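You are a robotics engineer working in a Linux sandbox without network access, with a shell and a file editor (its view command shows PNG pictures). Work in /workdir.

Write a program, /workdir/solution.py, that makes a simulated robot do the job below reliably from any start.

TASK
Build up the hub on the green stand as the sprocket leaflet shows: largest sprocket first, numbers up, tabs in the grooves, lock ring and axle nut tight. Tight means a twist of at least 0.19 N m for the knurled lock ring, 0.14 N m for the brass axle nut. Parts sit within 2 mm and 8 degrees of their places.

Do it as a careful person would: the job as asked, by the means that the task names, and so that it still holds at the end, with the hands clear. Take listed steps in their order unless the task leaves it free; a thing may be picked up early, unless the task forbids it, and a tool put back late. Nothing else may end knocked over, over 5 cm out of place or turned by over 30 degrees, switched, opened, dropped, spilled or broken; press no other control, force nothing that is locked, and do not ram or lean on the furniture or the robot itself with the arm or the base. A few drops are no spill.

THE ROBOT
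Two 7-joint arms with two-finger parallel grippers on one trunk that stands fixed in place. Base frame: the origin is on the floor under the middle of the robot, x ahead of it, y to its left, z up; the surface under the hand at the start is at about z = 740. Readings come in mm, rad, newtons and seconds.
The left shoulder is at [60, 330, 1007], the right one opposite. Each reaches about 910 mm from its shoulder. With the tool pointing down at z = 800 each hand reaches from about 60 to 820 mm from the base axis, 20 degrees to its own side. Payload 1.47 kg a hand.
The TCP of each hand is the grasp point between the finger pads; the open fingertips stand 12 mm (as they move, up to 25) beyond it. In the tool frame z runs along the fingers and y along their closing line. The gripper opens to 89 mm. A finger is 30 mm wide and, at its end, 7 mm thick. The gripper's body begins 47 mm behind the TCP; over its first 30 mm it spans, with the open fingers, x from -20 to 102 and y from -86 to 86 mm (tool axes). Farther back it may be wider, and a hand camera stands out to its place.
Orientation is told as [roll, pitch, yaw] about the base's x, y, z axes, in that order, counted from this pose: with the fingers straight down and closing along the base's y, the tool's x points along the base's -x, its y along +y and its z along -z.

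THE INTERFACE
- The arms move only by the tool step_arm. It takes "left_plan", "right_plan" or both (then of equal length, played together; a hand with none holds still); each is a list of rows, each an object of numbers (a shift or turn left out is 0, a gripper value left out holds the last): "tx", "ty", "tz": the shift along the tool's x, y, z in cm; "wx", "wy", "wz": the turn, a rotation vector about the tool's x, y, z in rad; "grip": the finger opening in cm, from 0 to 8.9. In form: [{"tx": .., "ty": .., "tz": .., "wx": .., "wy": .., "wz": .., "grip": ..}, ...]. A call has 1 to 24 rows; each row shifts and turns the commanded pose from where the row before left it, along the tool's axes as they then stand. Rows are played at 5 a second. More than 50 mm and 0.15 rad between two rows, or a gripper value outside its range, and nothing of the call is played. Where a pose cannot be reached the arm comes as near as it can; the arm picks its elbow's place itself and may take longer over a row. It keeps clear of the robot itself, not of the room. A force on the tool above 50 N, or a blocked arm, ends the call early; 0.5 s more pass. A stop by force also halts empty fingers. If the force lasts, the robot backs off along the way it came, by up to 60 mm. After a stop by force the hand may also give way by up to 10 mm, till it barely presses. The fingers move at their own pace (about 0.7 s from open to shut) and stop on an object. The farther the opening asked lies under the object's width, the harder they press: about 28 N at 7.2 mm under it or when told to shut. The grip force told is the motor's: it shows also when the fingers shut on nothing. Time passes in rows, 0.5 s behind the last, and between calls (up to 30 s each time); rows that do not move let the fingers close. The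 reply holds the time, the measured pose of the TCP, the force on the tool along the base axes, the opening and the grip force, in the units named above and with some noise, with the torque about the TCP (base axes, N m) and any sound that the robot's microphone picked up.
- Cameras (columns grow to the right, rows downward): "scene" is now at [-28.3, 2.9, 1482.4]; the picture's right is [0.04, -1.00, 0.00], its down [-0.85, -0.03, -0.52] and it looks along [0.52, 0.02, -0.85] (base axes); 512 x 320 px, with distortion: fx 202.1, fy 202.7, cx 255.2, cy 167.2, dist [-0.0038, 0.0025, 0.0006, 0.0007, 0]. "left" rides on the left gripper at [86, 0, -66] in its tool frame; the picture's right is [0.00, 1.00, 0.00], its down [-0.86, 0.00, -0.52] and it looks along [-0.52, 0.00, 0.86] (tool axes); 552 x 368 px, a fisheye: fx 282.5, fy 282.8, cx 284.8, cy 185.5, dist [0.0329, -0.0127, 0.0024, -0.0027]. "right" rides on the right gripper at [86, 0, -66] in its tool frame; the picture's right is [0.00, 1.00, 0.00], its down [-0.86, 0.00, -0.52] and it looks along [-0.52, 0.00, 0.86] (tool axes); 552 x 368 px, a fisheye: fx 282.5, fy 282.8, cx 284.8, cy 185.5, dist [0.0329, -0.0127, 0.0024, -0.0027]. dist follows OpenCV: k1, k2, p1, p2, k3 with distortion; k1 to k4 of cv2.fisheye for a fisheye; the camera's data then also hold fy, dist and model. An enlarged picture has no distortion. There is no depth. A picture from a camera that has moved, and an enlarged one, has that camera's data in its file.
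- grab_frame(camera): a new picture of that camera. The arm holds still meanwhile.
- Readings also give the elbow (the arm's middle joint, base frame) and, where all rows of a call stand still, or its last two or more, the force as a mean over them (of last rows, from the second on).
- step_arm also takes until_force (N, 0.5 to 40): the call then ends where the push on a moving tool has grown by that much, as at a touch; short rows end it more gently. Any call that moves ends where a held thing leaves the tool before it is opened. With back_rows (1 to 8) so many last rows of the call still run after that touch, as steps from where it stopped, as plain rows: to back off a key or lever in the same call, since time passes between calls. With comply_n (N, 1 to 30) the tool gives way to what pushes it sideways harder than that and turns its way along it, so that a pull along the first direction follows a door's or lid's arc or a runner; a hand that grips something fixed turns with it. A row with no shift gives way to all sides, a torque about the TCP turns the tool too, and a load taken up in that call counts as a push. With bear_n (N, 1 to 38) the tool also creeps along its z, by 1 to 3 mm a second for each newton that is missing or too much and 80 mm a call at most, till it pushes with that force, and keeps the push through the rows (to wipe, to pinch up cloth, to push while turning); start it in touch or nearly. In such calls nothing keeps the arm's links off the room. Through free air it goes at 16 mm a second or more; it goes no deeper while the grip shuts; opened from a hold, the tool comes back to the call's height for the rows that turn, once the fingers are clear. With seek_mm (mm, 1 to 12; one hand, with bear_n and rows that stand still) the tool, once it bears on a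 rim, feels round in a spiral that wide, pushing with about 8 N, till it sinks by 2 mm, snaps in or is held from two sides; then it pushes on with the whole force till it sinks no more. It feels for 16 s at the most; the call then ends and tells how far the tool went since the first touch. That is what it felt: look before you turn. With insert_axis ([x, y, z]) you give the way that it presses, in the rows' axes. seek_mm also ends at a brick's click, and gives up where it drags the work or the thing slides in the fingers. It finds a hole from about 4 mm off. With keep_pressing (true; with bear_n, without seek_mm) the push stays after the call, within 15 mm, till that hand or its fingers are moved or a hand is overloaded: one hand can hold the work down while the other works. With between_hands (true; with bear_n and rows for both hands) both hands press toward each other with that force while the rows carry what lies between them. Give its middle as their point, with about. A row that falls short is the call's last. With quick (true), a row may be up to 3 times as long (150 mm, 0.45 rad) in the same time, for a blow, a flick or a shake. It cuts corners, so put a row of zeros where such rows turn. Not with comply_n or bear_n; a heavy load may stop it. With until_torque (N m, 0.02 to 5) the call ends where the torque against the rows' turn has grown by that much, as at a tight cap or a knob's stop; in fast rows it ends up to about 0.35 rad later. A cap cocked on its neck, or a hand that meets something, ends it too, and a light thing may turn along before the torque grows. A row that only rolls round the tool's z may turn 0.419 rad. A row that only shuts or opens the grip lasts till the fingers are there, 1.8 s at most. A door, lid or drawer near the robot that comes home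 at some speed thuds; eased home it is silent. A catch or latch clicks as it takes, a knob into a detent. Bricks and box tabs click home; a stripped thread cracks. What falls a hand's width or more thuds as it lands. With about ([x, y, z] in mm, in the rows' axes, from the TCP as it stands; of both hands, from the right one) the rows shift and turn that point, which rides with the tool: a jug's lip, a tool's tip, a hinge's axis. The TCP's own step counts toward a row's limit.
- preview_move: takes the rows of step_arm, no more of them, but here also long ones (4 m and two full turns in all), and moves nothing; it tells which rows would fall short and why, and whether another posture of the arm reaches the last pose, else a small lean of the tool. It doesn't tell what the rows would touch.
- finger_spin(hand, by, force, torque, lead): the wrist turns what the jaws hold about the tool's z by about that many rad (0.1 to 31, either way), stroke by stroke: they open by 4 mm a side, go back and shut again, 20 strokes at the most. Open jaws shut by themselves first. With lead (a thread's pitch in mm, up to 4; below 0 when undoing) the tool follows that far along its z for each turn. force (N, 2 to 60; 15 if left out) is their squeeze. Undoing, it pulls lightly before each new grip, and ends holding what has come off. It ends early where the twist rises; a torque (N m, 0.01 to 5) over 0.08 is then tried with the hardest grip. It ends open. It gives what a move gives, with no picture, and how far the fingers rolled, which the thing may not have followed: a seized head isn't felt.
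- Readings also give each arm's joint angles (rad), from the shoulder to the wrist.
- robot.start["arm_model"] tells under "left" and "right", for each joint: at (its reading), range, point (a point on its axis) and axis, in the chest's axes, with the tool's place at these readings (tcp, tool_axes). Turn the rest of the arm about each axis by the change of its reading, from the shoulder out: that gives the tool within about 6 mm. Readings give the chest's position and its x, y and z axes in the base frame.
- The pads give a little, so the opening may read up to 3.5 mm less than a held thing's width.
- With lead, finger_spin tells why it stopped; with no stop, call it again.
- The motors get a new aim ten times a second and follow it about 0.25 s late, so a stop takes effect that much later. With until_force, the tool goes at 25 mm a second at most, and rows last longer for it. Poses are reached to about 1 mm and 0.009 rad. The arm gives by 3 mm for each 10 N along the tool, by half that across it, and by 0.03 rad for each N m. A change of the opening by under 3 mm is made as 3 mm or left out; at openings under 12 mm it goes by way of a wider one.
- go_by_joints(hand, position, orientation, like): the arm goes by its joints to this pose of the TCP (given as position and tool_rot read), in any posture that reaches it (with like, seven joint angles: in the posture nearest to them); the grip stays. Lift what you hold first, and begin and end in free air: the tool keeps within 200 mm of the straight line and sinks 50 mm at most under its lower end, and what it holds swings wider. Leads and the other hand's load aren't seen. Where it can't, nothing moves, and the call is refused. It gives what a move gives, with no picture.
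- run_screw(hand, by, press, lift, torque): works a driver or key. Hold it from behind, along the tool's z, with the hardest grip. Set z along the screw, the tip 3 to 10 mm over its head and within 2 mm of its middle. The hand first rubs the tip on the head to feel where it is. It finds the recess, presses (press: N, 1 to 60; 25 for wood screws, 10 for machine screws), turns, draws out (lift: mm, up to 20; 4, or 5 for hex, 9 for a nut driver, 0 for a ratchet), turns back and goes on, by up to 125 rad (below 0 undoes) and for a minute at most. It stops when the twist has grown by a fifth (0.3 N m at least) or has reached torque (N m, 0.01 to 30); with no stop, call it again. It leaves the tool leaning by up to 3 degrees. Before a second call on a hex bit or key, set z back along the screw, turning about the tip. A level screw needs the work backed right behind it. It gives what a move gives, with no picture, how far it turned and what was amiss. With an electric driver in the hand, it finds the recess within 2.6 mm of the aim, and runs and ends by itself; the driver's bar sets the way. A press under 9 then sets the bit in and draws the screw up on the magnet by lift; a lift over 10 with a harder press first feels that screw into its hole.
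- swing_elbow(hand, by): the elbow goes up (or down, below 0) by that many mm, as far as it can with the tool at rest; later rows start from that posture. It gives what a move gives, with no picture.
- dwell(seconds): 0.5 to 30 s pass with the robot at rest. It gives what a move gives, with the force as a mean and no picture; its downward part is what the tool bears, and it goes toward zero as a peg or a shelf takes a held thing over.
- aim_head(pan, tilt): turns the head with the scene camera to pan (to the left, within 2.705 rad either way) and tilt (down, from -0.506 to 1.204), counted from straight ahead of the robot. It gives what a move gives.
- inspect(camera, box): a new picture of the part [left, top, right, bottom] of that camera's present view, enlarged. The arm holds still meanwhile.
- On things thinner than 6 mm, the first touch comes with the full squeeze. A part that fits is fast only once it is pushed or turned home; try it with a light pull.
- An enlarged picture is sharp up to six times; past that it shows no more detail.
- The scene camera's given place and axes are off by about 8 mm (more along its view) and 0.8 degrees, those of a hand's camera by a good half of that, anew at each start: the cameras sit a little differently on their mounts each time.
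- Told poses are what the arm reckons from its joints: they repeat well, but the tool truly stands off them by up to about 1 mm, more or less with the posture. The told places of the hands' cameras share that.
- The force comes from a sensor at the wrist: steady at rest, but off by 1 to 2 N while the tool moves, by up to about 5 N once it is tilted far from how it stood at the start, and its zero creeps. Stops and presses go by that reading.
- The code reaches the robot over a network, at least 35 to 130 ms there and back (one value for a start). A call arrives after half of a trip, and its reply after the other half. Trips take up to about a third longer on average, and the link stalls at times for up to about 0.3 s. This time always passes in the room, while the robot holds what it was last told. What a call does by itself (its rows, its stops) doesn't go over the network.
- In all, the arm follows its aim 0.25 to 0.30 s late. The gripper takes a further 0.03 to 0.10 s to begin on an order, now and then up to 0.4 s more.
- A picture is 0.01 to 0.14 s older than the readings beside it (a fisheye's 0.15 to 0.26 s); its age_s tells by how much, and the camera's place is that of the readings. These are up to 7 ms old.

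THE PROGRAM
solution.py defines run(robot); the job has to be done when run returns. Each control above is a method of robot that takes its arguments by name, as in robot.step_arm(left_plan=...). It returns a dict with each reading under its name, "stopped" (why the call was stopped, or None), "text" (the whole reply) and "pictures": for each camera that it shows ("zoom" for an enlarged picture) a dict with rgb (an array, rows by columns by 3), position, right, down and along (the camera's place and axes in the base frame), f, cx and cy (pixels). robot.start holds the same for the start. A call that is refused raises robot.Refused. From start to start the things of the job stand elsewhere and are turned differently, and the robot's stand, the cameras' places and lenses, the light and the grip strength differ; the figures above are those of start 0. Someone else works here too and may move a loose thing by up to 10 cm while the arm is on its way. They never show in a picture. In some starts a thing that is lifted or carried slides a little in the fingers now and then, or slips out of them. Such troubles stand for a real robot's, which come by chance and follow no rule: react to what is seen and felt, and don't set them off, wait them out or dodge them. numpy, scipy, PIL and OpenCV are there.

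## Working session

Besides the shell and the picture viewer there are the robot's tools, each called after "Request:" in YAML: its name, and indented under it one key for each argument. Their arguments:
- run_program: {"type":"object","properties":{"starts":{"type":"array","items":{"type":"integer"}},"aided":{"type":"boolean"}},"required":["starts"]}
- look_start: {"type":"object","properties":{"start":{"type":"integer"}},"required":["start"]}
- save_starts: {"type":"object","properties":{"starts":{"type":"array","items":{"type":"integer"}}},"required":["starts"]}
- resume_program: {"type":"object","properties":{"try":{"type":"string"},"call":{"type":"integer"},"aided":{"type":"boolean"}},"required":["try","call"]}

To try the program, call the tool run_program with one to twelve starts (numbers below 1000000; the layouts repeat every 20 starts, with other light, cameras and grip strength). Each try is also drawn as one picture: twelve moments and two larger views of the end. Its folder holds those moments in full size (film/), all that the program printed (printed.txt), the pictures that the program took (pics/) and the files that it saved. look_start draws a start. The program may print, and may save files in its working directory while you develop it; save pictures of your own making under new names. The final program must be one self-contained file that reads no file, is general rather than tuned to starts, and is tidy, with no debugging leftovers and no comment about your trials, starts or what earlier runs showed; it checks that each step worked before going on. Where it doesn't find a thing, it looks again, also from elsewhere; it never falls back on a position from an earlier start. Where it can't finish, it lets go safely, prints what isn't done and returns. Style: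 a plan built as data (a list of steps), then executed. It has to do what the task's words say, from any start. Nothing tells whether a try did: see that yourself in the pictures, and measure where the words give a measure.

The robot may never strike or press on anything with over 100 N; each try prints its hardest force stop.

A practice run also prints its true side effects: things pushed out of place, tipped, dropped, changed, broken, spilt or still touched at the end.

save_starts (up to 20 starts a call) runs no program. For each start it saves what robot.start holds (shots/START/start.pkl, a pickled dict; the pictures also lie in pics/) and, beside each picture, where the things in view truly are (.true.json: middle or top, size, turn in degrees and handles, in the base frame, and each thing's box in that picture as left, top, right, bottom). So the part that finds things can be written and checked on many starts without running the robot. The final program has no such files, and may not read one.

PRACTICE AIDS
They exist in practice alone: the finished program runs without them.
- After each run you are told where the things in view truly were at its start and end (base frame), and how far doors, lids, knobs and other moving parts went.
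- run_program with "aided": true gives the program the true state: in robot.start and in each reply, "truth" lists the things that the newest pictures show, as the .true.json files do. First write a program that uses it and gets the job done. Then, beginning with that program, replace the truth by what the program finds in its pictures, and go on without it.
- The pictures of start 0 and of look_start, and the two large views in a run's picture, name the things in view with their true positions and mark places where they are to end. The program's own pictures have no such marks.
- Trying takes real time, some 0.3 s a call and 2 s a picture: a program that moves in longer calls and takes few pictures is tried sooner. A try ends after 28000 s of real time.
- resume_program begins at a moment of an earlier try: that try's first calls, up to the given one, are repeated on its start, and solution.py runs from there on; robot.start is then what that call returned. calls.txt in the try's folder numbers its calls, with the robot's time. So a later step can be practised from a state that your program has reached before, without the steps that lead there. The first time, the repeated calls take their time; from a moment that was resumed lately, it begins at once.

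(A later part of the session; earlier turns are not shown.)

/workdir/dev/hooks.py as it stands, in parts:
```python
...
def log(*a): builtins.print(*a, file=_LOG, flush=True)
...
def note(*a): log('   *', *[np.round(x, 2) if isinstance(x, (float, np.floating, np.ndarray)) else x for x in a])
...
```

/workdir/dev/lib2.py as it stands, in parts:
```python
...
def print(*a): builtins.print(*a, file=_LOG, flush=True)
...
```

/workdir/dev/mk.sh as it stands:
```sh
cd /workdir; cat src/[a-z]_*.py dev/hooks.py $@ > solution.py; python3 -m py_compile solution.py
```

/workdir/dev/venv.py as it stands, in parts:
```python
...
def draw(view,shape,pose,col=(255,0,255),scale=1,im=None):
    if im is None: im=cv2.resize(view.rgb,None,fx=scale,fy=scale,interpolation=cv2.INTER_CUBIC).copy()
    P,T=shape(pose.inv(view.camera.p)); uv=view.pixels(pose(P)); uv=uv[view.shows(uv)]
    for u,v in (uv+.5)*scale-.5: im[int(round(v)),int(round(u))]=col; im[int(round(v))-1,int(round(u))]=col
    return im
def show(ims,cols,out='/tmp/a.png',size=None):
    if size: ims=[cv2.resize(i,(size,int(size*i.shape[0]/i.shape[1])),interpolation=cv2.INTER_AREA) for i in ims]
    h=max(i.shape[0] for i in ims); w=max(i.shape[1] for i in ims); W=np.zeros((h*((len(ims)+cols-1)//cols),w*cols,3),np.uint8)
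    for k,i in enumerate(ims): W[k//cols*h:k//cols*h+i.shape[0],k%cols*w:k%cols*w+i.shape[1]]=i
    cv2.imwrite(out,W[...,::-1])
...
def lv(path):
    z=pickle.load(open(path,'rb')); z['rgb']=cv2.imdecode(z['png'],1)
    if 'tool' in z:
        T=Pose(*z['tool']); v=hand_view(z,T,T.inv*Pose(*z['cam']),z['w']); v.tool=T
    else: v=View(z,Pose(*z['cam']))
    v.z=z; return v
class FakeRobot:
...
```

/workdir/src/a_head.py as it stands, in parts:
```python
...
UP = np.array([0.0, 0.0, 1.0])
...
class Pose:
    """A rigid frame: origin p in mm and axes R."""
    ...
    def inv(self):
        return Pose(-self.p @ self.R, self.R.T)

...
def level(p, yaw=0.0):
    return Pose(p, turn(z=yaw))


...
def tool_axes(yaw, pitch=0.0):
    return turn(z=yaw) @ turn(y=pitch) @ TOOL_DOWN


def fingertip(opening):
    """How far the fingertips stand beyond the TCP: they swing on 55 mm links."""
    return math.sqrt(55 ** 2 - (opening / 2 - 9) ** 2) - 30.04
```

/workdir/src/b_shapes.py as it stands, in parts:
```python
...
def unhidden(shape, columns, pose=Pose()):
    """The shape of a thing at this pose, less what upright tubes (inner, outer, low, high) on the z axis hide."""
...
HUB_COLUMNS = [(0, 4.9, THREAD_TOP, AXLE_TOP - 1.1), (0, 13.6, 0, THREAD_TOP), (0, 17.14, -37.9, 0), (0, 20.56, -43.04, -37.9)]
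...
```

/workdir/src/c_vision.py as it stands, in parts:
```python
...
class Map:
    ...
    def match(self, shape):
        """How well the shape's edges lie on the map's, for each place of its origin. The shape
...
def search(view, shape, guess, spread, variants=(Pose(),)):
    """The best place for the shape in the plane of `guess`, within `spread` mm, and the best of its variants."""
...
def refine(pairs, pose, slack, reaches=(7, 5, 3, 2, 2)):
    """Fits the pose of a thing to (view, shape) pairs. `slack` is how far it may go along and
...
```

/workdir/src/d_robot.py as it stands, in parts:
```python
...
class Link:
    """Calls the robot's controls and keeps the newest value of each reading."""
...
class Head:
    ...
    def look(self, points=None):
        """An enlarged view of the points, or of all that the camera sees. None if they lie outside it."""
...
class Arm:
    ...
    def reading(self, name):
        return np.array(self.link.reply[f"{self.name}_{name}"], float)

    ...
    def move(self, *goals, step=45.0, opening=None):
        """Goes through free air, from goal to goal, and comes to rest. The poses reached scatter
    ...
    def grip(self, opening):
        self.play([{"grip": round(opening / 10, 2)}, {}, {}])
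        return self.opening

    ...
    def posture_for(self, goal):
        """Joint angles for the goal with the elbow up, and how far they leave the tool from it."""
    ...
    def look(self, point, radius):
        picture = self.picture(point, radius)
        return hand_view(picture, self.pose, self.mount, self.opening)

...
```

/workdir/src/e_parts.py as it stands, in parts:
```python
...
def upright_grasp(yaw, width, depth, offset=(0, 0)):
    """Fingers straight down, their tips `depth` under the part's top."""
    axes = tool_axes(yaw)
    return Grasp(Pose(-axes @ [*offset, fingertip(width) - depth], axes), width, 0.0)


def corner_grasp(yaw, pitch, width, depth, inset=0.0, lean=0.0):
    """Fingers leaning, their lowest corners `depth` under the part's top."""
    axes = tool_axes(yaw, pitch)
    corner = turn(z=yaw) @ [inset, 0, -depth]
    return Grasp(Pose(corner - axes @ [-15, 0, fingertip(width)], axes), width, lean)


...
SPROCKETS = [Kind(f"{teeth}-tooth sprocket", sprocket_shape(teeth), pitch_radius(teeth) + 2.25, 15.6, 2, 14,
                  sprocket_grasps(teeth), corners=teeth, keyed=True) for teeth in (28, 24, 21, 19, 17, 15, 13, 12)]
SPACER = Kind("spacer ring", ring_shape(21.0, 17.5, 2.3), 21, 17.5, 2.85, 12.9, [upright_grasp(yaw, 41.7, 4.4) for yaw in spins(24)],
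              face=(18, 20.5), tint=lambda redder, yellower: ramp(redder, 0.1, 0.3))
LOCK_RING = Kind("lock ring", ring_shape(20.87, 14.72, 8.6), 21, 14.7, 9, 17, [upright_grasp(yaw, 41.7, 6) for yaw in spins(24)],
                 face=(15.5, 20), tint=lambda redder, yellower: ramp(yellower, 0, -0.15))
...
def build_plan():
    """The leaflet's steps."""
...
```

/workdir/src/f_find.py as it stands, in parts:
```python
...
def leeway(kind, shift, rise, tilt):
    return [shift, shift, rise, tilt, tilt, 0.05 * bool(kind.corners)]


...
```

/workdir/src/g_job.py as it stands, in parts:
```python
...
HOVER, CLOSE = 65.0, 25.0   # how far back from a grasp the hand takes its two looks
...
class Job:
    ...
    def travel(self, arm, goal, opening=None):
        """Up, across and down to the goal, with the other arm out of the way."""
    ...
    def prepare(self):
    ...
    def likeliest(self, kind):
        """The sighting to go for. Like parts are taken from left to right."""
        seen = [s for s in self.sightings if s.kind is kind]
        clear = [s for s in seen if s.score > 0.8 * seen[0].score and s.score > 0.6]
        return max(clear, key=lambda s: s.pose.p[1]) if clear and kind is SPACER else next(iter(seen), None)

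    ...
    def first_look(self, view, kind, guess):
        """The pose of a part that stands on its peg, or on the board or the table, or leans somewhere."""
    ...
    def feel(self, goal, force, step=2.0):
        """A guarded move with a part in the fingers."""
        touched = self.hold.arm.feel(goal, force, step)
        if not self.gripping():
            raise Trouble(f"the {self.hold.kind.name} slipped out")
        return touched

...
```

```bash
cd /workdir && cat > /tmp/q.py <<'E'
exec(open('dev/venv.py').read())
link=Link(FakeRobot(3))
for name,off in (('left',(83,310)),('left',(87,160)),('right',(90,-300))):
  arm=Arm(link,name)
  for h in ((0.52,1.57,2.62) if off[1]==310 else (1.05,2.09,3.14)):
    R=tool_axes(h*arm.side,0.785); out=[]
    for hx,hy in ((385,-90),(385,60),(435,-40),(535,-90),(535,60)):
        P=[np.array([hx+off[0],hy+off[1],z]) for z in (782,870)]+[np.array([hx+off[0]*s,hy+off[1]*s,954]) for s in np.linspace(1,0,6)]+[np.array([hx,hy,860])]
        Q=[arm.posture_for(Pose(p,R)) for p in P]; q=np.array([a for a,_ in Q])
        out.append(f"q6 {q[:,5].min():.2f}..{q[:,5].max():.2f} q5 {q[:,4].min():.1f}..{q[:,4].max():.1f} q4 {q[:,3].min():.1f}..{q[:,3].max():.1f} m{max(m for _,m in Q):.0f}")
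    print(name,off,h,' | '.join(out))
E
python3 /tmp/q.py
```

```text
left (83, 310) 0.52 q6 1.44..1.84 q5 0.5..0.9 q4 1.6..1.8 m0 | q6 1.44..1.93 q5 0.3..0.7 q4 1.5..2.0 m0 | q6 1.53..1.97 q5 0.5..0.8 q4 1.3..1.6 m0 | q6 1.84..2.37 q5 0.7..1.0 q4 0.1..0.6 m23 | q6 1.76..2.45 q5 0.5..0.7 q4 0.1..1.2 m35
left (83, 310) 1.57 q6 0.56..1.17 q5 0.8..1.5 q4 2.3..2.4 m0 | q6 0.70..1.44 q5 0.7..1.3 q4 2.1..2.6 m0 | q6 0.68..1.30 q5 0.8..1.4 q4 2.1..2.3 m0 | q6 0.80..1.33 q5 0.9..1.3 q4 1.7..1.9 m0 | q6 0.92..1.56 q5 0.8..1.2 q4 1.5..2.1 m0
left (83, 310) 2.62 q6 -0.10..0.43 q5 -1.9..2.6 q4 2.3..2.9 m0 | q6 -0.02..0.59 q5 -2.5..2.0 q4 2.6..3.0 m0 | q6 -0.12..0.47 q5 -2.2..2.3 q4 2.3..2.7 m0 | q6 -0.08..0.39 q5 -1.8..2.2 q4 1.9..2.3 m0 | q6 -0.44..0.58 q5 -0.2..1.9 q4 2.2..2.5 m0
left (87, 160) 1.05 q6 1.02..1.39 q5 0.8..1.1 q4 1.9..2.1 m0 | q6 1.11..1.56 q5 0.7..0.9 q4 2.0..2.3 m0 | q6 1.12..1.51 q5 0.8..1.0 q4 1.7..2.0 m0 | q6 1.28..1.67 q5 0.9..1.0 q4 1.1..1.5 m0 | q6 1.35..1.81 q5 0.8..0.9 q4 1.2..1.7 m0
left (87, 160) 2.09 q6 -0.01..0.52 q5 1.2..2.3 q4 2.2..2.5 m0 | q6 0.12..0.69 q5 1.0..2.1 q4 2.6..2.8 m0 | q6 0.13..0.60 q5 1.2..2.1 q4 2.3..2.4 m0 | q6 0.30..0.60 q5 1.2..1.7 q4 1.9..2.0 m0 | q6 0.44..0.81 q5 1.1..1.7 q4 2.0..2.3 m0
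left (87, 160) 3.14 q6 0.41..0.81 q5 -2.0..-1.0 q4 2.2..2.5 m0 | q6 0.21..0.75 q5 -2.6..-1.2 q4 2.6..2.7 m0 | q6 0.29..0.69 q5 -2.2..-1.1 q4 2.3..2.4 m0 | q6 0.20..0.59 q5 -1.9..-1.0 q4 1.9..2.1 m0 | q6 -0.55..0.42 q5 -2.2..0.2 q4 2.1..2.4 m0
right (90, -300) 1.05 q6 1.14..1.78 q5 0.5..0.9 q4 1.7..2.3 m0 | q6 1.03..1.59 q5 0.6..1.1 q4 1.9..2.1 m0 | q6 1.17..1.78 q5 0.6..1.0 q4 1.6..2.1 m0 | q6 1.37..2.10 q5 0.7..0.9 q4 0.7..1.7 m0 | q6 1.29..1.84 q5 0.8..1.0 q4 1.1..1.5 m0
right (90, -300) 2.09 q6 0.19..1.07 q5 0.9..2.0 q4 2.4..2.8 m0 | q6 -0.00..0.72 q5 1.0..2.3 q4 2.3..2.7 m0 | q6 0.21..0.97 q5 1.0..2.0 q4 2.3..2.6 m0 | q6 0.48..1.11 q5 1.0..1.6 q4 1.9..2.3 m0 | q6 0.32..0.85 q5 1.1..1.7 q4 2.0..2.2 m0
right (90, -300) 3.14 q6 -0.96..0.74 q5 -1.6..0.2 q4 2.7..2.9 m0 | q6 0.18..0.80 q5 -2.7..-1.1 q4 2.3..2.7 m0 | q6 -0.84..0.64 q5 -1.6..-0.1 q4 2.5..2.8 m0 | q6 -0.13..0.37 q5 -1.7..2.6 q4 2.1..2.5 m0 | q6 -0.56..0.55 q5 -2.3..0.1 q4 2.0..2.4 m0
```

```bash
cd /workdir && cat > /tmp/q.py <<'E'
import re,glob,collections
D=collections.defaultdict(list)
for f in sorted(glob.glob('runs/02[4-8]_start*/log.txt')):
    L=open(f).read().split('\n'); kind=None
    for i,l in enumerate(L):
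        m=re.search(r'\* look (.*?) \[',l)
        if m: kind=m.group(1)
        if "'until_force': 12" in l and kind:
            w=[re.search(r' w=([\d.]+)',x) for x in L[i-1:i+3]]
            D[kind].append('/'.join(m.group(1) for m in w if m)+('!' if 'left the tool' in ' '.join(L[i:i+3]) else '')+'@'+f[6:8]+'.'+f[14:-8])
for k,v in D.items():
    if 'spacer' not in k: print(k,' '.join(v[:22] if '21' in k else v[:7]))
E
python3 /tmp/q.py; grep -l 'left the tool' runs/*/log.txt | tr '\n' ' '; grep -h 'left the tool' runs/*/log.txt | cut -c1-170
```

```text
spoke guard 56.0/56.0/56.0/56.0@26.0 56.0/56.0/56.0/56.0@26.1 55.9/55.9/55.9/55.9@26.2 56.1/56.1/56.1/56.1@26.3 56.0/56.0/56.0/56.0@28.0 56.0/56.0/56.0/56.0@28.1 55.9/55.9/55.9/55.9@28.2
28-tooth sprocket 46.4/46.4/46.4/46.4@26.0 46.5/46.5/46.5/46.5@26.1 46.3/46.3/46.3/46.3@26.2 46.5/46.5/46.5/46.5@26.3 46.4/46.4/46.4/46.4@28.0 46.5/46.5/46.5/46.5@28.1 46.3/46.3/46.3/46.3@28.2
24-tooth sprocket 46.4/46.4/46.4/46.4@26.0 46.3/46.3/46.3/46.3@26.2 46.5/46.5/46.5/46.5@26.3 46.4/46.4/46.4/46.4@27.0 46.5/46.5/46.5/46.5@27.3 46.4/46.4/46.4/46.4@28.0 46.5/46.5/46.5/46.5@28.1
21-tooth sprocket 84.8/84.8/84.8/84.8@26.0 85.7/85.7/85.7/85.7@26.2 85.5/85.5/85.5/85.5@26.3 83.2/82.5/82.5/82.5@26.3 84.2/84.2/84.2/84.2@26.3 85.1/85.1/85.1/85.1@27.0 85.1/85.1/85.1/85.1@27.3 85.1/85.1/85.1/85.1@28.0 84.3/76.3/88.9!@28.1 85.2/85.2/85.2/85.2@28.2 84.8/84.8/84.8/84.8@28.3
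19-tooth sprocket 81.6/81.6/81.6/81.6@26.0 81.6/81.6/81.6/81.6@26.2 81.6/81.6/81.6/81.6@26.2 81.5/81.5/81.5/81.5@26.3 81.5/81.5/81.5/81.5@26.3 81.6/81.6/81.6/81.6@27.0 81.5/81.5/81.5/81.5@27.3
sleeve 17.3/17.3/17.3/17.3@26.2 18.0/18.0/18.0/18.0@28.2 18.0/17.5/17.5/17.5@28.2
17-tooth sprocket 73.7/73.7/73.7/73.7@26.2 72.9/72.9/72.9/72.9@26.3 73.6/73.6/73.6/73.3@26.3 73.6/73.6/73.6/73.6@28.0 73.7/73.7/73.7/73.7@28.2 73.6/73.6/73.6/73.6@28.3
15-tooth sprocket 66.0/66.0/66.0/66.0@26.2 65.9/65.9/65.9/65.9@28.0 66.0/66.0/66.0/66.0@28.2 66.0/66.0/66.0/66.0@28.3
13-tooth sprocket 57.6/57.6/57.6/57.6@26.2 57.6/57.6/57.6/57.6@28.0 57.6/57.6/57.6/57.6@28.2
12-tooth sprocket 53.3/53.3/53.3/53.3@26.2 54.0/54.0/54.0/54.0@28.2
lock ring 42.0/42.0/42.0/42.0@28.2
axle nut 16.8/16.8/16.8/16.8@28.2
runs/028_start1/log.txt #236 t=390.1 step l n=5 {'until_force': 12} p[310.5, 341.3, 781.9] r[-0.002, 0.0, 1.574] F[0.1, -0.2, -0.6] T[0.03, 0.02, 0.01] w=76.3 gf=0.2 q7=-1.663 STOP 5 (left): the
```

```bash
cd /workdir && cat > dev/t4.py <<'E'

def run(robot):
    job = Job(robot, build_plan()); job.prepare()
    kind = SPROCKETS[2]; pose = job.likeliest(kind).pose; arm = job.arms[0]
    g = upright_grasp(math.pi / 2, 84, 5.5, (-24, 0))
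    job.travel(arm, level(pose.p) * g.tool + HOVER * UP, opening=89)
    far = arm.look(pose.p, 67); pose = job.first_look(far, kind, pose)
    for off, dh in [(-24, 0), (-22, 0), (-20, 0), (-18, 0), (-16, 0), (-14, 0), (0, 0), (-20, 4), (-20, 8), (-20, 12), (-20, 16), (-20, 20), (-20, 24), (0, 4), (0, 8), (0, 12), (0, 16), (0, 20), (0, 24)]:
        g = upright_grasp(math.pi / 2 + math.radians(dh), 86, 6, (off, 0))
        arm.move(level(pose.p) * g.tool + 25 * UP)
        pose = refine([(arm.look(pose.p, 54), kind.shape)], pose, leeway(kind, 2, 0.01, 0.002))[0]
        tool = level(pose.p) * g.tool
        arm.move(tool + 9 * UP)
        hit = arm.feel(tool, 2, 0.7); where = arm.pose.inv(pose.p)
        w = None
        if not hit:
            w = arm.grip(76); F = arm.reading('wrist_force'); arm.grip(89)
        note('TEST', off, dh, pose.p, pose.yaw, 'hit' if hit else 'free', where, w, None if hit else F)
        arm.move(arm.aim + 20 * UP)
    for depth, opening in [(4, 48), (5, 48), (6, 48), (7, 48), (5, 47.3), (5, 49), (5, 50)]:
        g = corner_grasp(math.pi / 3, math.pi / 4, opening, depth)
        arm.move(pose * g.tool + 45 * UP, opening=70)
        pose = refine([(arm.look(pose.p, 54), kind.shape)], pose, leeway(kind, 2, 0.01, 0.002))[0]
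        tool = pose * g.tool
        arm.grip(opening)
        arm.move(tool + 10 * UP)
        o = arm.opening
        hit = arm.feel(tool, 2, 0.7); where = pose.inv(arm.pose([-15, 0, fingertip(o)]))
        note('WINDOW', depth, opening, o, 'hit' if hit else 'free', where)
        if not hit:
            note('  closed', arm.grip(39), arm.reading('wrist_force'), 'opened', arm.grip(opening), arm.reading('finger_force'))
        arm.move(arm.aim + 20 * UP, step=5)
E
sh dev/mk.sh dev/t4.py
```

```text
(no output)
```

Request:
run_program:
  starts: [0]
  aided: true

```text
start 0: the program ran to its end; ended at 278 s after 200 calls; force stops 0; side effects: none; picture: runs/029_start0/film.png
truly, at the start (base frame, mm): spoke guard middle [518.0, 270.0, 762.0], turned -90.0 degrees; twenty-eight-tooth sprocket middle [522.0, 120.0, 762.0], turned -90.0 degrees; spacer ring middle [302.0, 181.0, 760.0], turned -90.0 degrees; twenty-four-tooth sprocket middle [525.0, -340.0, 762.0], turned -90.0 degrees; spacer ring middle [308.0, 111.0, 760.0], turned -90.0 degrees; twenty-one-tooth sprocket middle [360.0, 265.0, 762.0], turned -90.0 degrees; spacer ring middle [308.0, 41.0, 760.0], turned -90.0 degrees; nineteen-tooth sprocket middle [535.0, -210.0, 762.0], turned -90.0 degrees; spacer ring middle [308.0, -123.0, 760.0], turned -90.0 degrees; seventeen-tooth sprocket middle [395.0, 139.0, 762.0], turned -90.0 degrees; spacer ring middle [315.0, -191.0, 760.0], turned -90.0 degrees; fifteen-tooth sprocket middle [435.0, -191.0, 762.0], turned -90.0 degrees; spacer ring middle [318.0, -259.0, 760.0], turned -90.0 degrees; thirteen-tooth sprocket middle [312.0, -41.0, 762.0], turned -90.0 degrees; spacer ring middle [330.0, -327.0, 760.0], turned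 -90.0 degrees; twelve-tooth sprocket middle [418.0, -286.0, 762.0], turned -90.0 degrees
truly, at the end (base frame, mm): spoke guard middle [518.0, 270.0, 762.0], turned -90.0 degrees; twenty-eight-tooth sprocket middle [522.0, 120.0, 762.0], turned -90.0 degrees; spacer ring middle [302.0, 181.0, 760.0], turned -90.0 degrees; twenty-four-tooth sprocket middle [525.0, -340.0, 762.0], turned -90.0 degrees; spacer ring middle [308.0, 111.0, 760.0], turned -90.0 degrees; twenty-one-tooth sprocket middle [356.0, 261.0, 763.0], turned -82.0 degrees; spacer ring middle [308.0, 41.0, 760.0], turned -90.0 degrees; nineteen-tooth sprocket middle [535.0, -210.0, 762.0], turned -90.0 degrees; spacer ring middle [308.0, -123.0, 760.0], turned -90.0 degrees; seventeen-tooth sprocket middle [395.0, 139.0, 762.0], turned -90.0 degrees; spacer ring middle [315.0, -191.0, 760.0], turned -90.0 degrees; fifteen-tooth sprocket middle [435.0, -191.0, 762.0], turned -90.0 degrees; spacer ring middle [318.0, -259.0, 760.0], turned -90.0 degrees; thirteen-tooth sprocket middle [312.0, -41.0, 762.0], turned -90.0 degrees; spacer ring middle [330.0, -327.0, 760.0], turned -90.0 degrees; twelve-tooth sprocket middle [418.0, -286.0, 762.0], turned -90.0 degrees
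```

```bash
cd /workdir && grep -E 'TEST|WINDOW|closed' runs/029_start0/log.txt | sed -E 's/ +/ /g'
```

```text
 * TEST -24 0 [359.6 265.12 763.44] 0.0 free [-23.52 0.58 7.66] 85.1 [-0.4 0.5 1.4]
 * TEST -22 0 [360.17 265.07 763.44] 0.0 free [-21.86 0.29 7.81] 86.1 [-1. 0.2 1.6]
 * TEST -20 0 [360.21 265.35 763.43] -0.0 free [-20.04 0.24 7.31] 87.2 [-0.7 0.1 1.6]
 * TEST -18 0 [360.24 265.61 763.43] -0.01 free [-17.85 0.43 7.08] 88.3 [ 0. -0.6 1.2]
 * TEST -16 0 [360.16 265.73 763.43] 0.0 hit [-15.61 0.4 10.8 ] None None
 * TEST -14 0 [360.06 265.71 763.43] 0.01 hit [-13.89 0.11 11.17] None None
 * TEST 0 0 [360.1 266.06 763.43] 0.0 hit [ 0.36 0.17 11.07] None None
 * TEST -20 4 [359.91 265.67 763.43] 0.0 free [-20.03 0.46 7.31] 87.2 [-0.3 0. 2.2]
 * TEST -20 8 [359.7 265.85 763.43] 0.02 free [-19.7 0.23 7.02] 88.0 [0. 0. 1.5]
 * TEST -20 12 [359.29 265.9 763.43] 0.02 free [-19.96 0.11 6.83] 87.2 [-0.1 -0.1 1.5]
 * TEST -20 16 [359.04 265.28 763.42] 0.02 free [-20.11 0.08 7.23] 86.7 [-0.6 0. 1.1]
 * TEST -20 20 [358.56 265.57 763.42] 0.02 free [-19.99 0.01 7.04] 87.2 [-0.6 0.3 1.7]
 * TEST -20 24 [358.78 265.17 763.42] 0.02 free [-20.23 0.31 6.84] 87.7 [-0.7 0.3 1.6]
 * TEST 0 4 [359.3 265.66 763.42] 0.03 hit [ 0.25 0.32 11.08] None None
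 * TEST 0 8 [359.1 265.49 763.42] 0.03 hit [ 0.04 0.08 10.78] None None
 * TEST 0 12 [358.74 265.42 763.42] 0.03 free [-0.03 0.07 7.28] 88.3 [-0.5 0.1 1.5]
 * TEST 0 16 [358.68 265.34 763.42] 0.03 free [-0.05 0.42 6.98] 87.2 [-0.2 0.4 1.1]
 * TEST 0 20 [358.71 265.54 763.41] 0.03 free [0.14 0.13 6.99] 88.0 [-0.5 0.2 1.5]
 * TEST 0 24 [358.76 265.49 763.41] 0.03 free [-0.47 0.36 7.19] 76.0 [-0.3 0.1 0.5]
 * WINDOW 4 48 48.0 hit [0.48 0.24 2.8 ]
 * WINDOW 5 48 48.0 hit [0.26 0. 2.35]
 * WINDOW 6 48 48.0 hit [-0.04 0.06 2.21]
 * WINDOW 7 48 48.0 hit [-0.14 -0.14 0.12]
 * WINDOW 5 47.3 46.7 hit [-0.06 -0.03 0.5 ]
 * WINDOW 5 49 48.8 hit [0.41 0.01 1.9 ]
 * WINDOW 5 50 49.9 hit [-0.2 0.23 1.7 ]
```

```bash
cd /workdir && cat > dev/t4.py <<'E'

def run(robot):
    job = Job(robot, build_plan()); job.prepare()
    for kind in SPROCKETS[2:] + [SPACER, LOCK_RING]:
        pose = job.likeliest(kind).pose; arm = job.arms[int(pose.p[1] < 0)]
        w0 = min(2 * kind.radius, 86.6); op = min(89, w0 + 6)
        g = upright_grasp(arm.side * math.pi / 2, w0, 5.5)
        job.travel(arm, level(pose.p) * g.tool + HOVER * UP, opening=op)
        far = arm.look(pose.p, kind.radius + 22); pose = job.first_look(far, kind, pose)
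        for dh in [15, -15, 45, -45] if kind is SPROCKETS[2] else [0, 5, 10, 15, 20, 25, 30, -15]:
            g = upright_grasp(arm.side * math.pi / 2 + math.radians(dh), w0, 5.5)
            arm.move(level(pose.p) * g.tool + 25 * UP)
            pose = refine([(arm.look(pose.p, kind.radius + 9), kind.shape)], pose, leeway(kind, 2, 0.01, 0.002))[0]
            tool = level(pose.p) * g.tool
            arm.move(tool + 9 * UP)
            hit = arm.feel(tool, 2, 1.5); where = arm.pose.inv(pose.p)
            w = None
            if not hit:
                w = arm.grip(w0 - 9); arm.grip(op)
            note('TEST', kind.name, round(2 * kind.radius, 1), dh, round(pose.yaw * 57.3, 1), 'hit' if hit else 'free', where, w)
            arm.move(arm.aim + 20 * UP)
E
sh dev/mk.sh dev/t4.py
```

```text
(no output)
```

Request:
run_program:
  starts: [0]
  aided: true

```text
start 0: the program ran to its end; ended at 622 s after 474 calls; force stops 0; side effects: none; picture: runs/030_start0/film.png
truly, at the start (base frame, mm): spoke guard middle [518.0, 270.0, 762.0], turned -90.0 degrees; twenty-eight-tooth sprocket middle [522.0, 120.0, 762.0], turned -90.0 degrees; spacer ring middle [302.0, 181.0, 760.0], turned -90.0 degrees; twenty-four-tooth sprocket middle [525.0, -340.0, 762.0], turned -90.0 degrees; spacer ring middle [308.0, 111.0, 760.0], turned -90.0 degrees; twenty-one-tooth sprocket middle [360.0, 265.0, 762.0], turned -90.0 degrees; spacer ring middle [308.0, 41.0, 760.0], turned -90.0 degrees; nineteen-tooth sprocket middle [535.0, -210.0, 762.0], turned -90.0 degrees; spacer ring middle [308.0, -123.0, 760.0], turned -90.0 degrees; seventeen-tooth sprocket middle [395.0, 139.0, 762.0], turned -90.0 degrees; spacer ring middle [315.0, -191.0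, 760.0], turned -90.0 degrees; fifteen-tooth sprocket middle [435.0, -191.0, 762.0], turned -90.0 degrees; spacer ring middle [318.0, -259.0, 760.0], turned -90.0 degrees; thirteen-tooth sprocket middle [312.0, -41.0, 762.0], turned -90.0 degrees; spacer ring middle [330.0, -327.0, 760.0], turned -90.0 degrees; twelve-tooth sprocket middle [418.0, -286.0, 762.0], turned -90.0 degrees
truly, at the end (base frame, mm): spoke guard middle [518.0, 270.0, 762.0], turned -90.0 degrees; twenty-eight-tooth sprocket middle [522.0, 120.0, 762.0], turned -90.0 degrees; spacer ring middle [301.0, 181.0, 760.0], turned -88.0 degrees; twenty-four-tooth sprocket middle [525.0, -340.0, 762.0], turned -90.0 degrees; spacer ring middle [308.0, 111.0, 760.0], turned -90.0 degrees; twenty-one-tooth sprocket middle [360.0, 265.0, 762.0], turned -90.0 degrees; spacer ring middle [308.0, 41.0, 760.0], turned -90.0 degrees; nineteen-tooth sprocket middle [535.0, -210.0, 762.0], turned -90.0 degrees; spacer ring middle [308.0, -123.0, 760.0], turned -90.0 degrees; seventeen-tooth sprocket middle [394.0, 139.0, 762.0], turned -91.0 degrees; spacer ring middle [315.0, -191.0, 760.0], turned -90.0 degrees; fifteen-tooth sprocket middle [435.0, -191.0, 762.0], turned -89.0 degrees; spacer ring middle [318.0, -259.0, 760.0], turned -90.0 degrees; thirteen-tooth sprocket middle [311.0, -41.0, 762.0], turned -88.0 degrees; spacer ring middle [330.0, -327.0, 760.0], turned -90.0 degrees; twelve-tooth sprocket middle [418.0, -285.0, 762.0], turned -89.0 degrees
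```

```bash
cd /workdir && grep -E 'TEST' runs/030_start0/log.txt | sed -E 's/ +/ /g; s/-tooth sprocket/T/; s/\* TEST//'
```

```text
  21T 89.7 15 0.0 free [-0.6 0.29 7.67] 86.7
  21T 89.7 -15 0.1 free [-0.23 0.34 7.57] 86.7
  21T 89.7 45 0.1 free [-0.08 -0.07 6.78] 86.7
  21T 89.7 -45 0.0 free [ 0.07 -0.16 7.28] 86.7
  19T 81.7 0 0.0 free [ 0.17 -0.09 9.58] 81.9
  19T 81.7 5 0.1 free [-0.34 -0.14 9.89] 81.6
  19T 81.7 10 0.1 free [0.11 0.28 9.49] 80.3
  19T 81.7 15 -0.2 free [ 0.09 -0.03 9.09] 79.2
  19T 81.7 20 -0.1 free [-0.12 -0.06 9.49] 80.3
  19T 81.7 25 -0.1 free [-0.02 0.28 9.2 ] 81.6
  19T 81.7 30 0.1 free [0.26 0.13 9.8 ] 81.9
  19T 81.7 -15 0.2 free [-0.19 0.11 9.3 ] 79.2
  17T 73.6 0 0.1 free [-0.05 0.04 11.85] 73.9
  17T 73.6 5 -0.1 free [-0.17 0.6 11.55] 73.6
  17T 73.6 10 -0.2 free [-0.2 0.31 11.55] 72.8
  17T 73.6 15 0.3 free [-0.46 -0.08 11.65] 73.6
  17T 73.6 20 0.6 free [ 0.12 0.07 12.15] 73.9
  17T 73.6 25 0.6 free [-0.2 -0.19 12.15] 73.6
  17T 73.6 30 0.5 free [ 0.05 0.42 11.95] 73.3
  17T 73.6 -15 -1.1 free [ 0.2 0.07 12.15] 73.6
  15T 65.6 0 -0.1 free [-0.11 0.16 13.84] 65.9
  15T 65.6 5 0.1 free [-0.71 -0.07 13.64] 65.6
  15T 65.6 10 -0.1 free [-0.24 -0.32 13.64] 64.8
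  15T 65.6 15 0.8 free [-0.12 0.01 13.74] 65.6
  15T 65.6 20 0.7 free [-0.21 -0.35 14.14] 65.9
  15T 65.6 25 0.9 free [-0.29 -0.21 13.44] 65.6
  15T 65.6 30 1.0 free [-0.02 -0.02 14.04] 65.3
  15T 65.6 -15 1.1 free [-0.11 -0.01 14.15] 65.9
  13T 57.6 0 0.1 free [-0.33 0. 16.27] 57.9
  13T 57.6 5 0.2 free [-0.63 -0.03 16.18] 57.9
  13T 57.6 10 0.2 free [-0.06 -0.27 15.88] 57.3
  13T 57.6 15 1.0 free [-0.12 -0.04 15.98] 57.6
  13T 57.6 20 1.4 free [-0.13 0.07 15.38] 57.9
  13T 57.6 25 1.5 free [-0.34 -0.21 15.98] 57.9
  13T 57.6 30 1.5 free [-0.4 -0.12 15.88] 57.3
  13T 57.6 -15 1.5 free [-0.06 -0.4 15.18] 57.9
  12T 53.6 0 -0.0 free [-0.27 -0.23 16.38] 54.1
  12T 53.6 5 0.0 free [ 0.02 -0.1 16.28] 54.1
  12T 53.6 10 0.5 free [ 0.35 -0.24 16.88] 53.1
  12T 53.6 15 0.7 free [ 0.42 -0.41 17.08] 54.1
  12T 53.6 20 0.9 free [-0.44 -0.41 16.68] 54.1
  12T 53.6 25 0.9 free [-0.34 -0.27 16.88] 54.1
  12T 53.6 30 1.0 free [-0.27 -0.3 16.68] 53.6
  12T 53.6 -15 1.0 free [ 0.06 -0.12 16.68] 54.1
  spacer ring 42 0 0.0 free [-0.07 -0.09 17.86] 41.6
  spacer ring 42 5 0.0 free [-0.45 -0.11 18.06] 41.6
  spacer ring 42 10 0.0 free [ 0.14 -0.1 17.86] 40.8
  spacer ring 42 15 0.0 free [ 0.02 0.18 18.46] 41.6
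  spacer ring 42 20 0.0 free [-0.36 0.47 18.76] 41.6
  spacer ring 42 25 0.0 free [-0.05 0.02 18.16] 41.6
  spacer ring 42 30 0.0 free [ 0.15 0.29 17.66] 41.3
  spacer ring 42 -15 0.0 free [ 0.01 0.44 17.76] 41.6
  lock ring 42 0 -0.0 free [-0.1 -0.26 17.97] 41.9
  lock ring 42 5 -0.0 free [ 0.04 -0.26 18.07] 41.6
  lock ring 42 10 -0.0 free [-0.27 0.35 18.17] 41.3
  lock ring 42 15 -0.0 free [ 0.11 -0.33 18.17] 40.3
  lock ring 42 20 -0.0 free [-0.01 -0.16 18.57] 41.3
  lock ring 42 25 -0.0 free [ 0.05 0.17 17.77] 41.6
  lock ring 42 30 -0.0 free [ 0.2 0.26 18.27] 41.9
  lock ring 42 -15 -0.0 free [ 0.05 0.53 17.67] 40.3
```

```bash
cd /workdir; sed -n '152,182p;372,400p' runs/028_start2/log.txt | grep '\*' | sed -E 's/ +/ /g' | cut -c1-120
```

```text
 * peck [ 0.43 -0.25] True [ 0.69 -0.36 -0.81]
 * peck [-0.43 -0.25] True [ 0.09 0.24 -2.51]
 * down [-0.21 -0.16 -3.41] -33.2 1.4
 * down [-0.01 0.54 -6.11] -33.2 1.4
 * down [-0.01 0.54 -6.11] -33.2 1.4
 * down [-0.11 0.44 -6.11] -33.2 1.4
 * seat spacer ring [ 0.24 -1.77 29.18] 19.56 0.27 0.65
 * TROUBLE not home
 * grasp left 1.58 0.0 [ 0. 0. 19.27] -4.43
 * again [435.34 8.39 873.45] -0.0 0.34 0.63 0.65
 * held [-0.25 0.1 0.02] [ 1.95 -0.56 -0. ] 0.89
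 * hub [ 0.07 0.14 -0. ] 0.79
 * rim [-2.33 0.28 1.44]
 * hub [ 0.48 -1.38 1.44] 0.41
 * peck [0. 0.] True [-0.4 0.17 -1. ]
 * peck [0. 0.] True [-0.6 0.17 -1.9 ]
 * down [-0.4 0.32 -6.5 ] -23.5 -0.34
 * down [-0.4 0.27 -6.5 ] -23.5 -0.34
 * down [-0.4 0.17 -6.4 ] -23.5 -0.34
 * down [-0.4 0.07 -6.5 ] -23.5 -0.34
 * seat spacer ring [ 0.25 -1.58 19.13] 19.76 0.24 0.7
 * TROUBLE not home
 * grasp left 1.58 0.0 [ 0. 0. 19.27] -4.55
 * again [435.12 8.09 873.89] -0.0 0.32 0.54 0.58
```

```bash
cd /workdir && sed -n '296,345p' runs/028_start3/log.txt | grep -E 'held|hub|TROUBLE|=====|n=1[0-9] ' | sed -E 's/ +/ /g' | cut -c1-110; cat > /tmp/q.py <<'E'
exec(open('dev/venv.py').read())
import re
L=open('runs/028_start3/log.txt').read().split('\n')
ns=[]
for i,l in enumerate(L):
    if '* held' in l and '* hub' in L[i+1] and 'rim' not in L[i+1] and 'peck' not in L[i-1]: ns.append(int(re.match(r'#(\d+)',L[i-1]).group(1))+1)
print(ns)
sel=[n for n in ns if n>200][:6]
ims=[]
for n in sel:
    v=lv(f'runs/028_start3/v{n:03d}.pkl'); ims.append(draw(v,unhidden(hub_top_shape,HUB_COLUMNS),level([486.7,-40.5,874.8])))
show(ims,3,size=500)
E
python3 /tmp/q.py
```

```text
 * ===== 7 19-tooth sprocket
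#235 t=424.3 step l n=17 p[281.0, 480.9, 1020.2] r[-0.005, -0.005, 1.565] F[-0.6, 0.2, 0.2] T[-0.04, -0.08, 0.
#236 t=428.5 step r n=16 p[588.2, -212.5, 837.8] r[0.002, -0.002, -2.314] F[-0.3, -0.4, -0.1] T[0.07, -0.05, 0
#238 t=433.6 step r n=14 p[585.1, -210.4, 838.8] r[0.0, 0.0, -1.491] F[-0.1, -0.2, -0.1] T[0.04, 0.0, 0.0] w=8
#246 t=446.5 step r n=11 p[484.8, -39.5, 929.3] r[-0.002, -0.003, -1.484] F[-0.2, -0.2, -0.3] T[0.03, -0.02, 0
 * held [-0.21 0.22 0.7 ] [-0.28 0.07 0.06] 0.89
 * hub [ 1.91 1.69 -0. ] 0.46
 * TROUBLE the 19-tooth sprocket does not pass the thread
 * held [ 0.12 0.01 -0.13] [ 0.36 -4.82 0.13] 0.9
 * hub [1.69 2.65 0. ] 0.4
 * TROUBLE the 19-tooth sprocket does not pass the thread
 * held [ 0.45 0.06 -0.18] [ 2.14 -22.91 0.68] 0.85
 * hub [ 1.75 2.28 -0. ] 0.63
 * TROUBLE the 19-tooth sprocket does not pass the thread
 * held [-0.15 -0.04 0.29] [ 1.17 -10.77 0.57] 0.61
 * hub [ 1.72 -0.21 0. ] 0.85
#270 t=485.4 step r n=18 {'until_force': 1.2} p[487.0, -46.7, 886.1] r[0.08, 0.672, -1.283] F[0.7, 0.3, 0.6] T
 * held [ 0.48 0.05 -0.44] [ 0.12 -2.56 -0.2 ] 0.83
 * hub [ 1.39 -0.43 1.58] 0.68
[45, 74, 98, 127, 152, 187, 218, 247, 253, 259, 265, 296, 337, 378, 423, 464, 504, 544, 584, 624, 665]
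```

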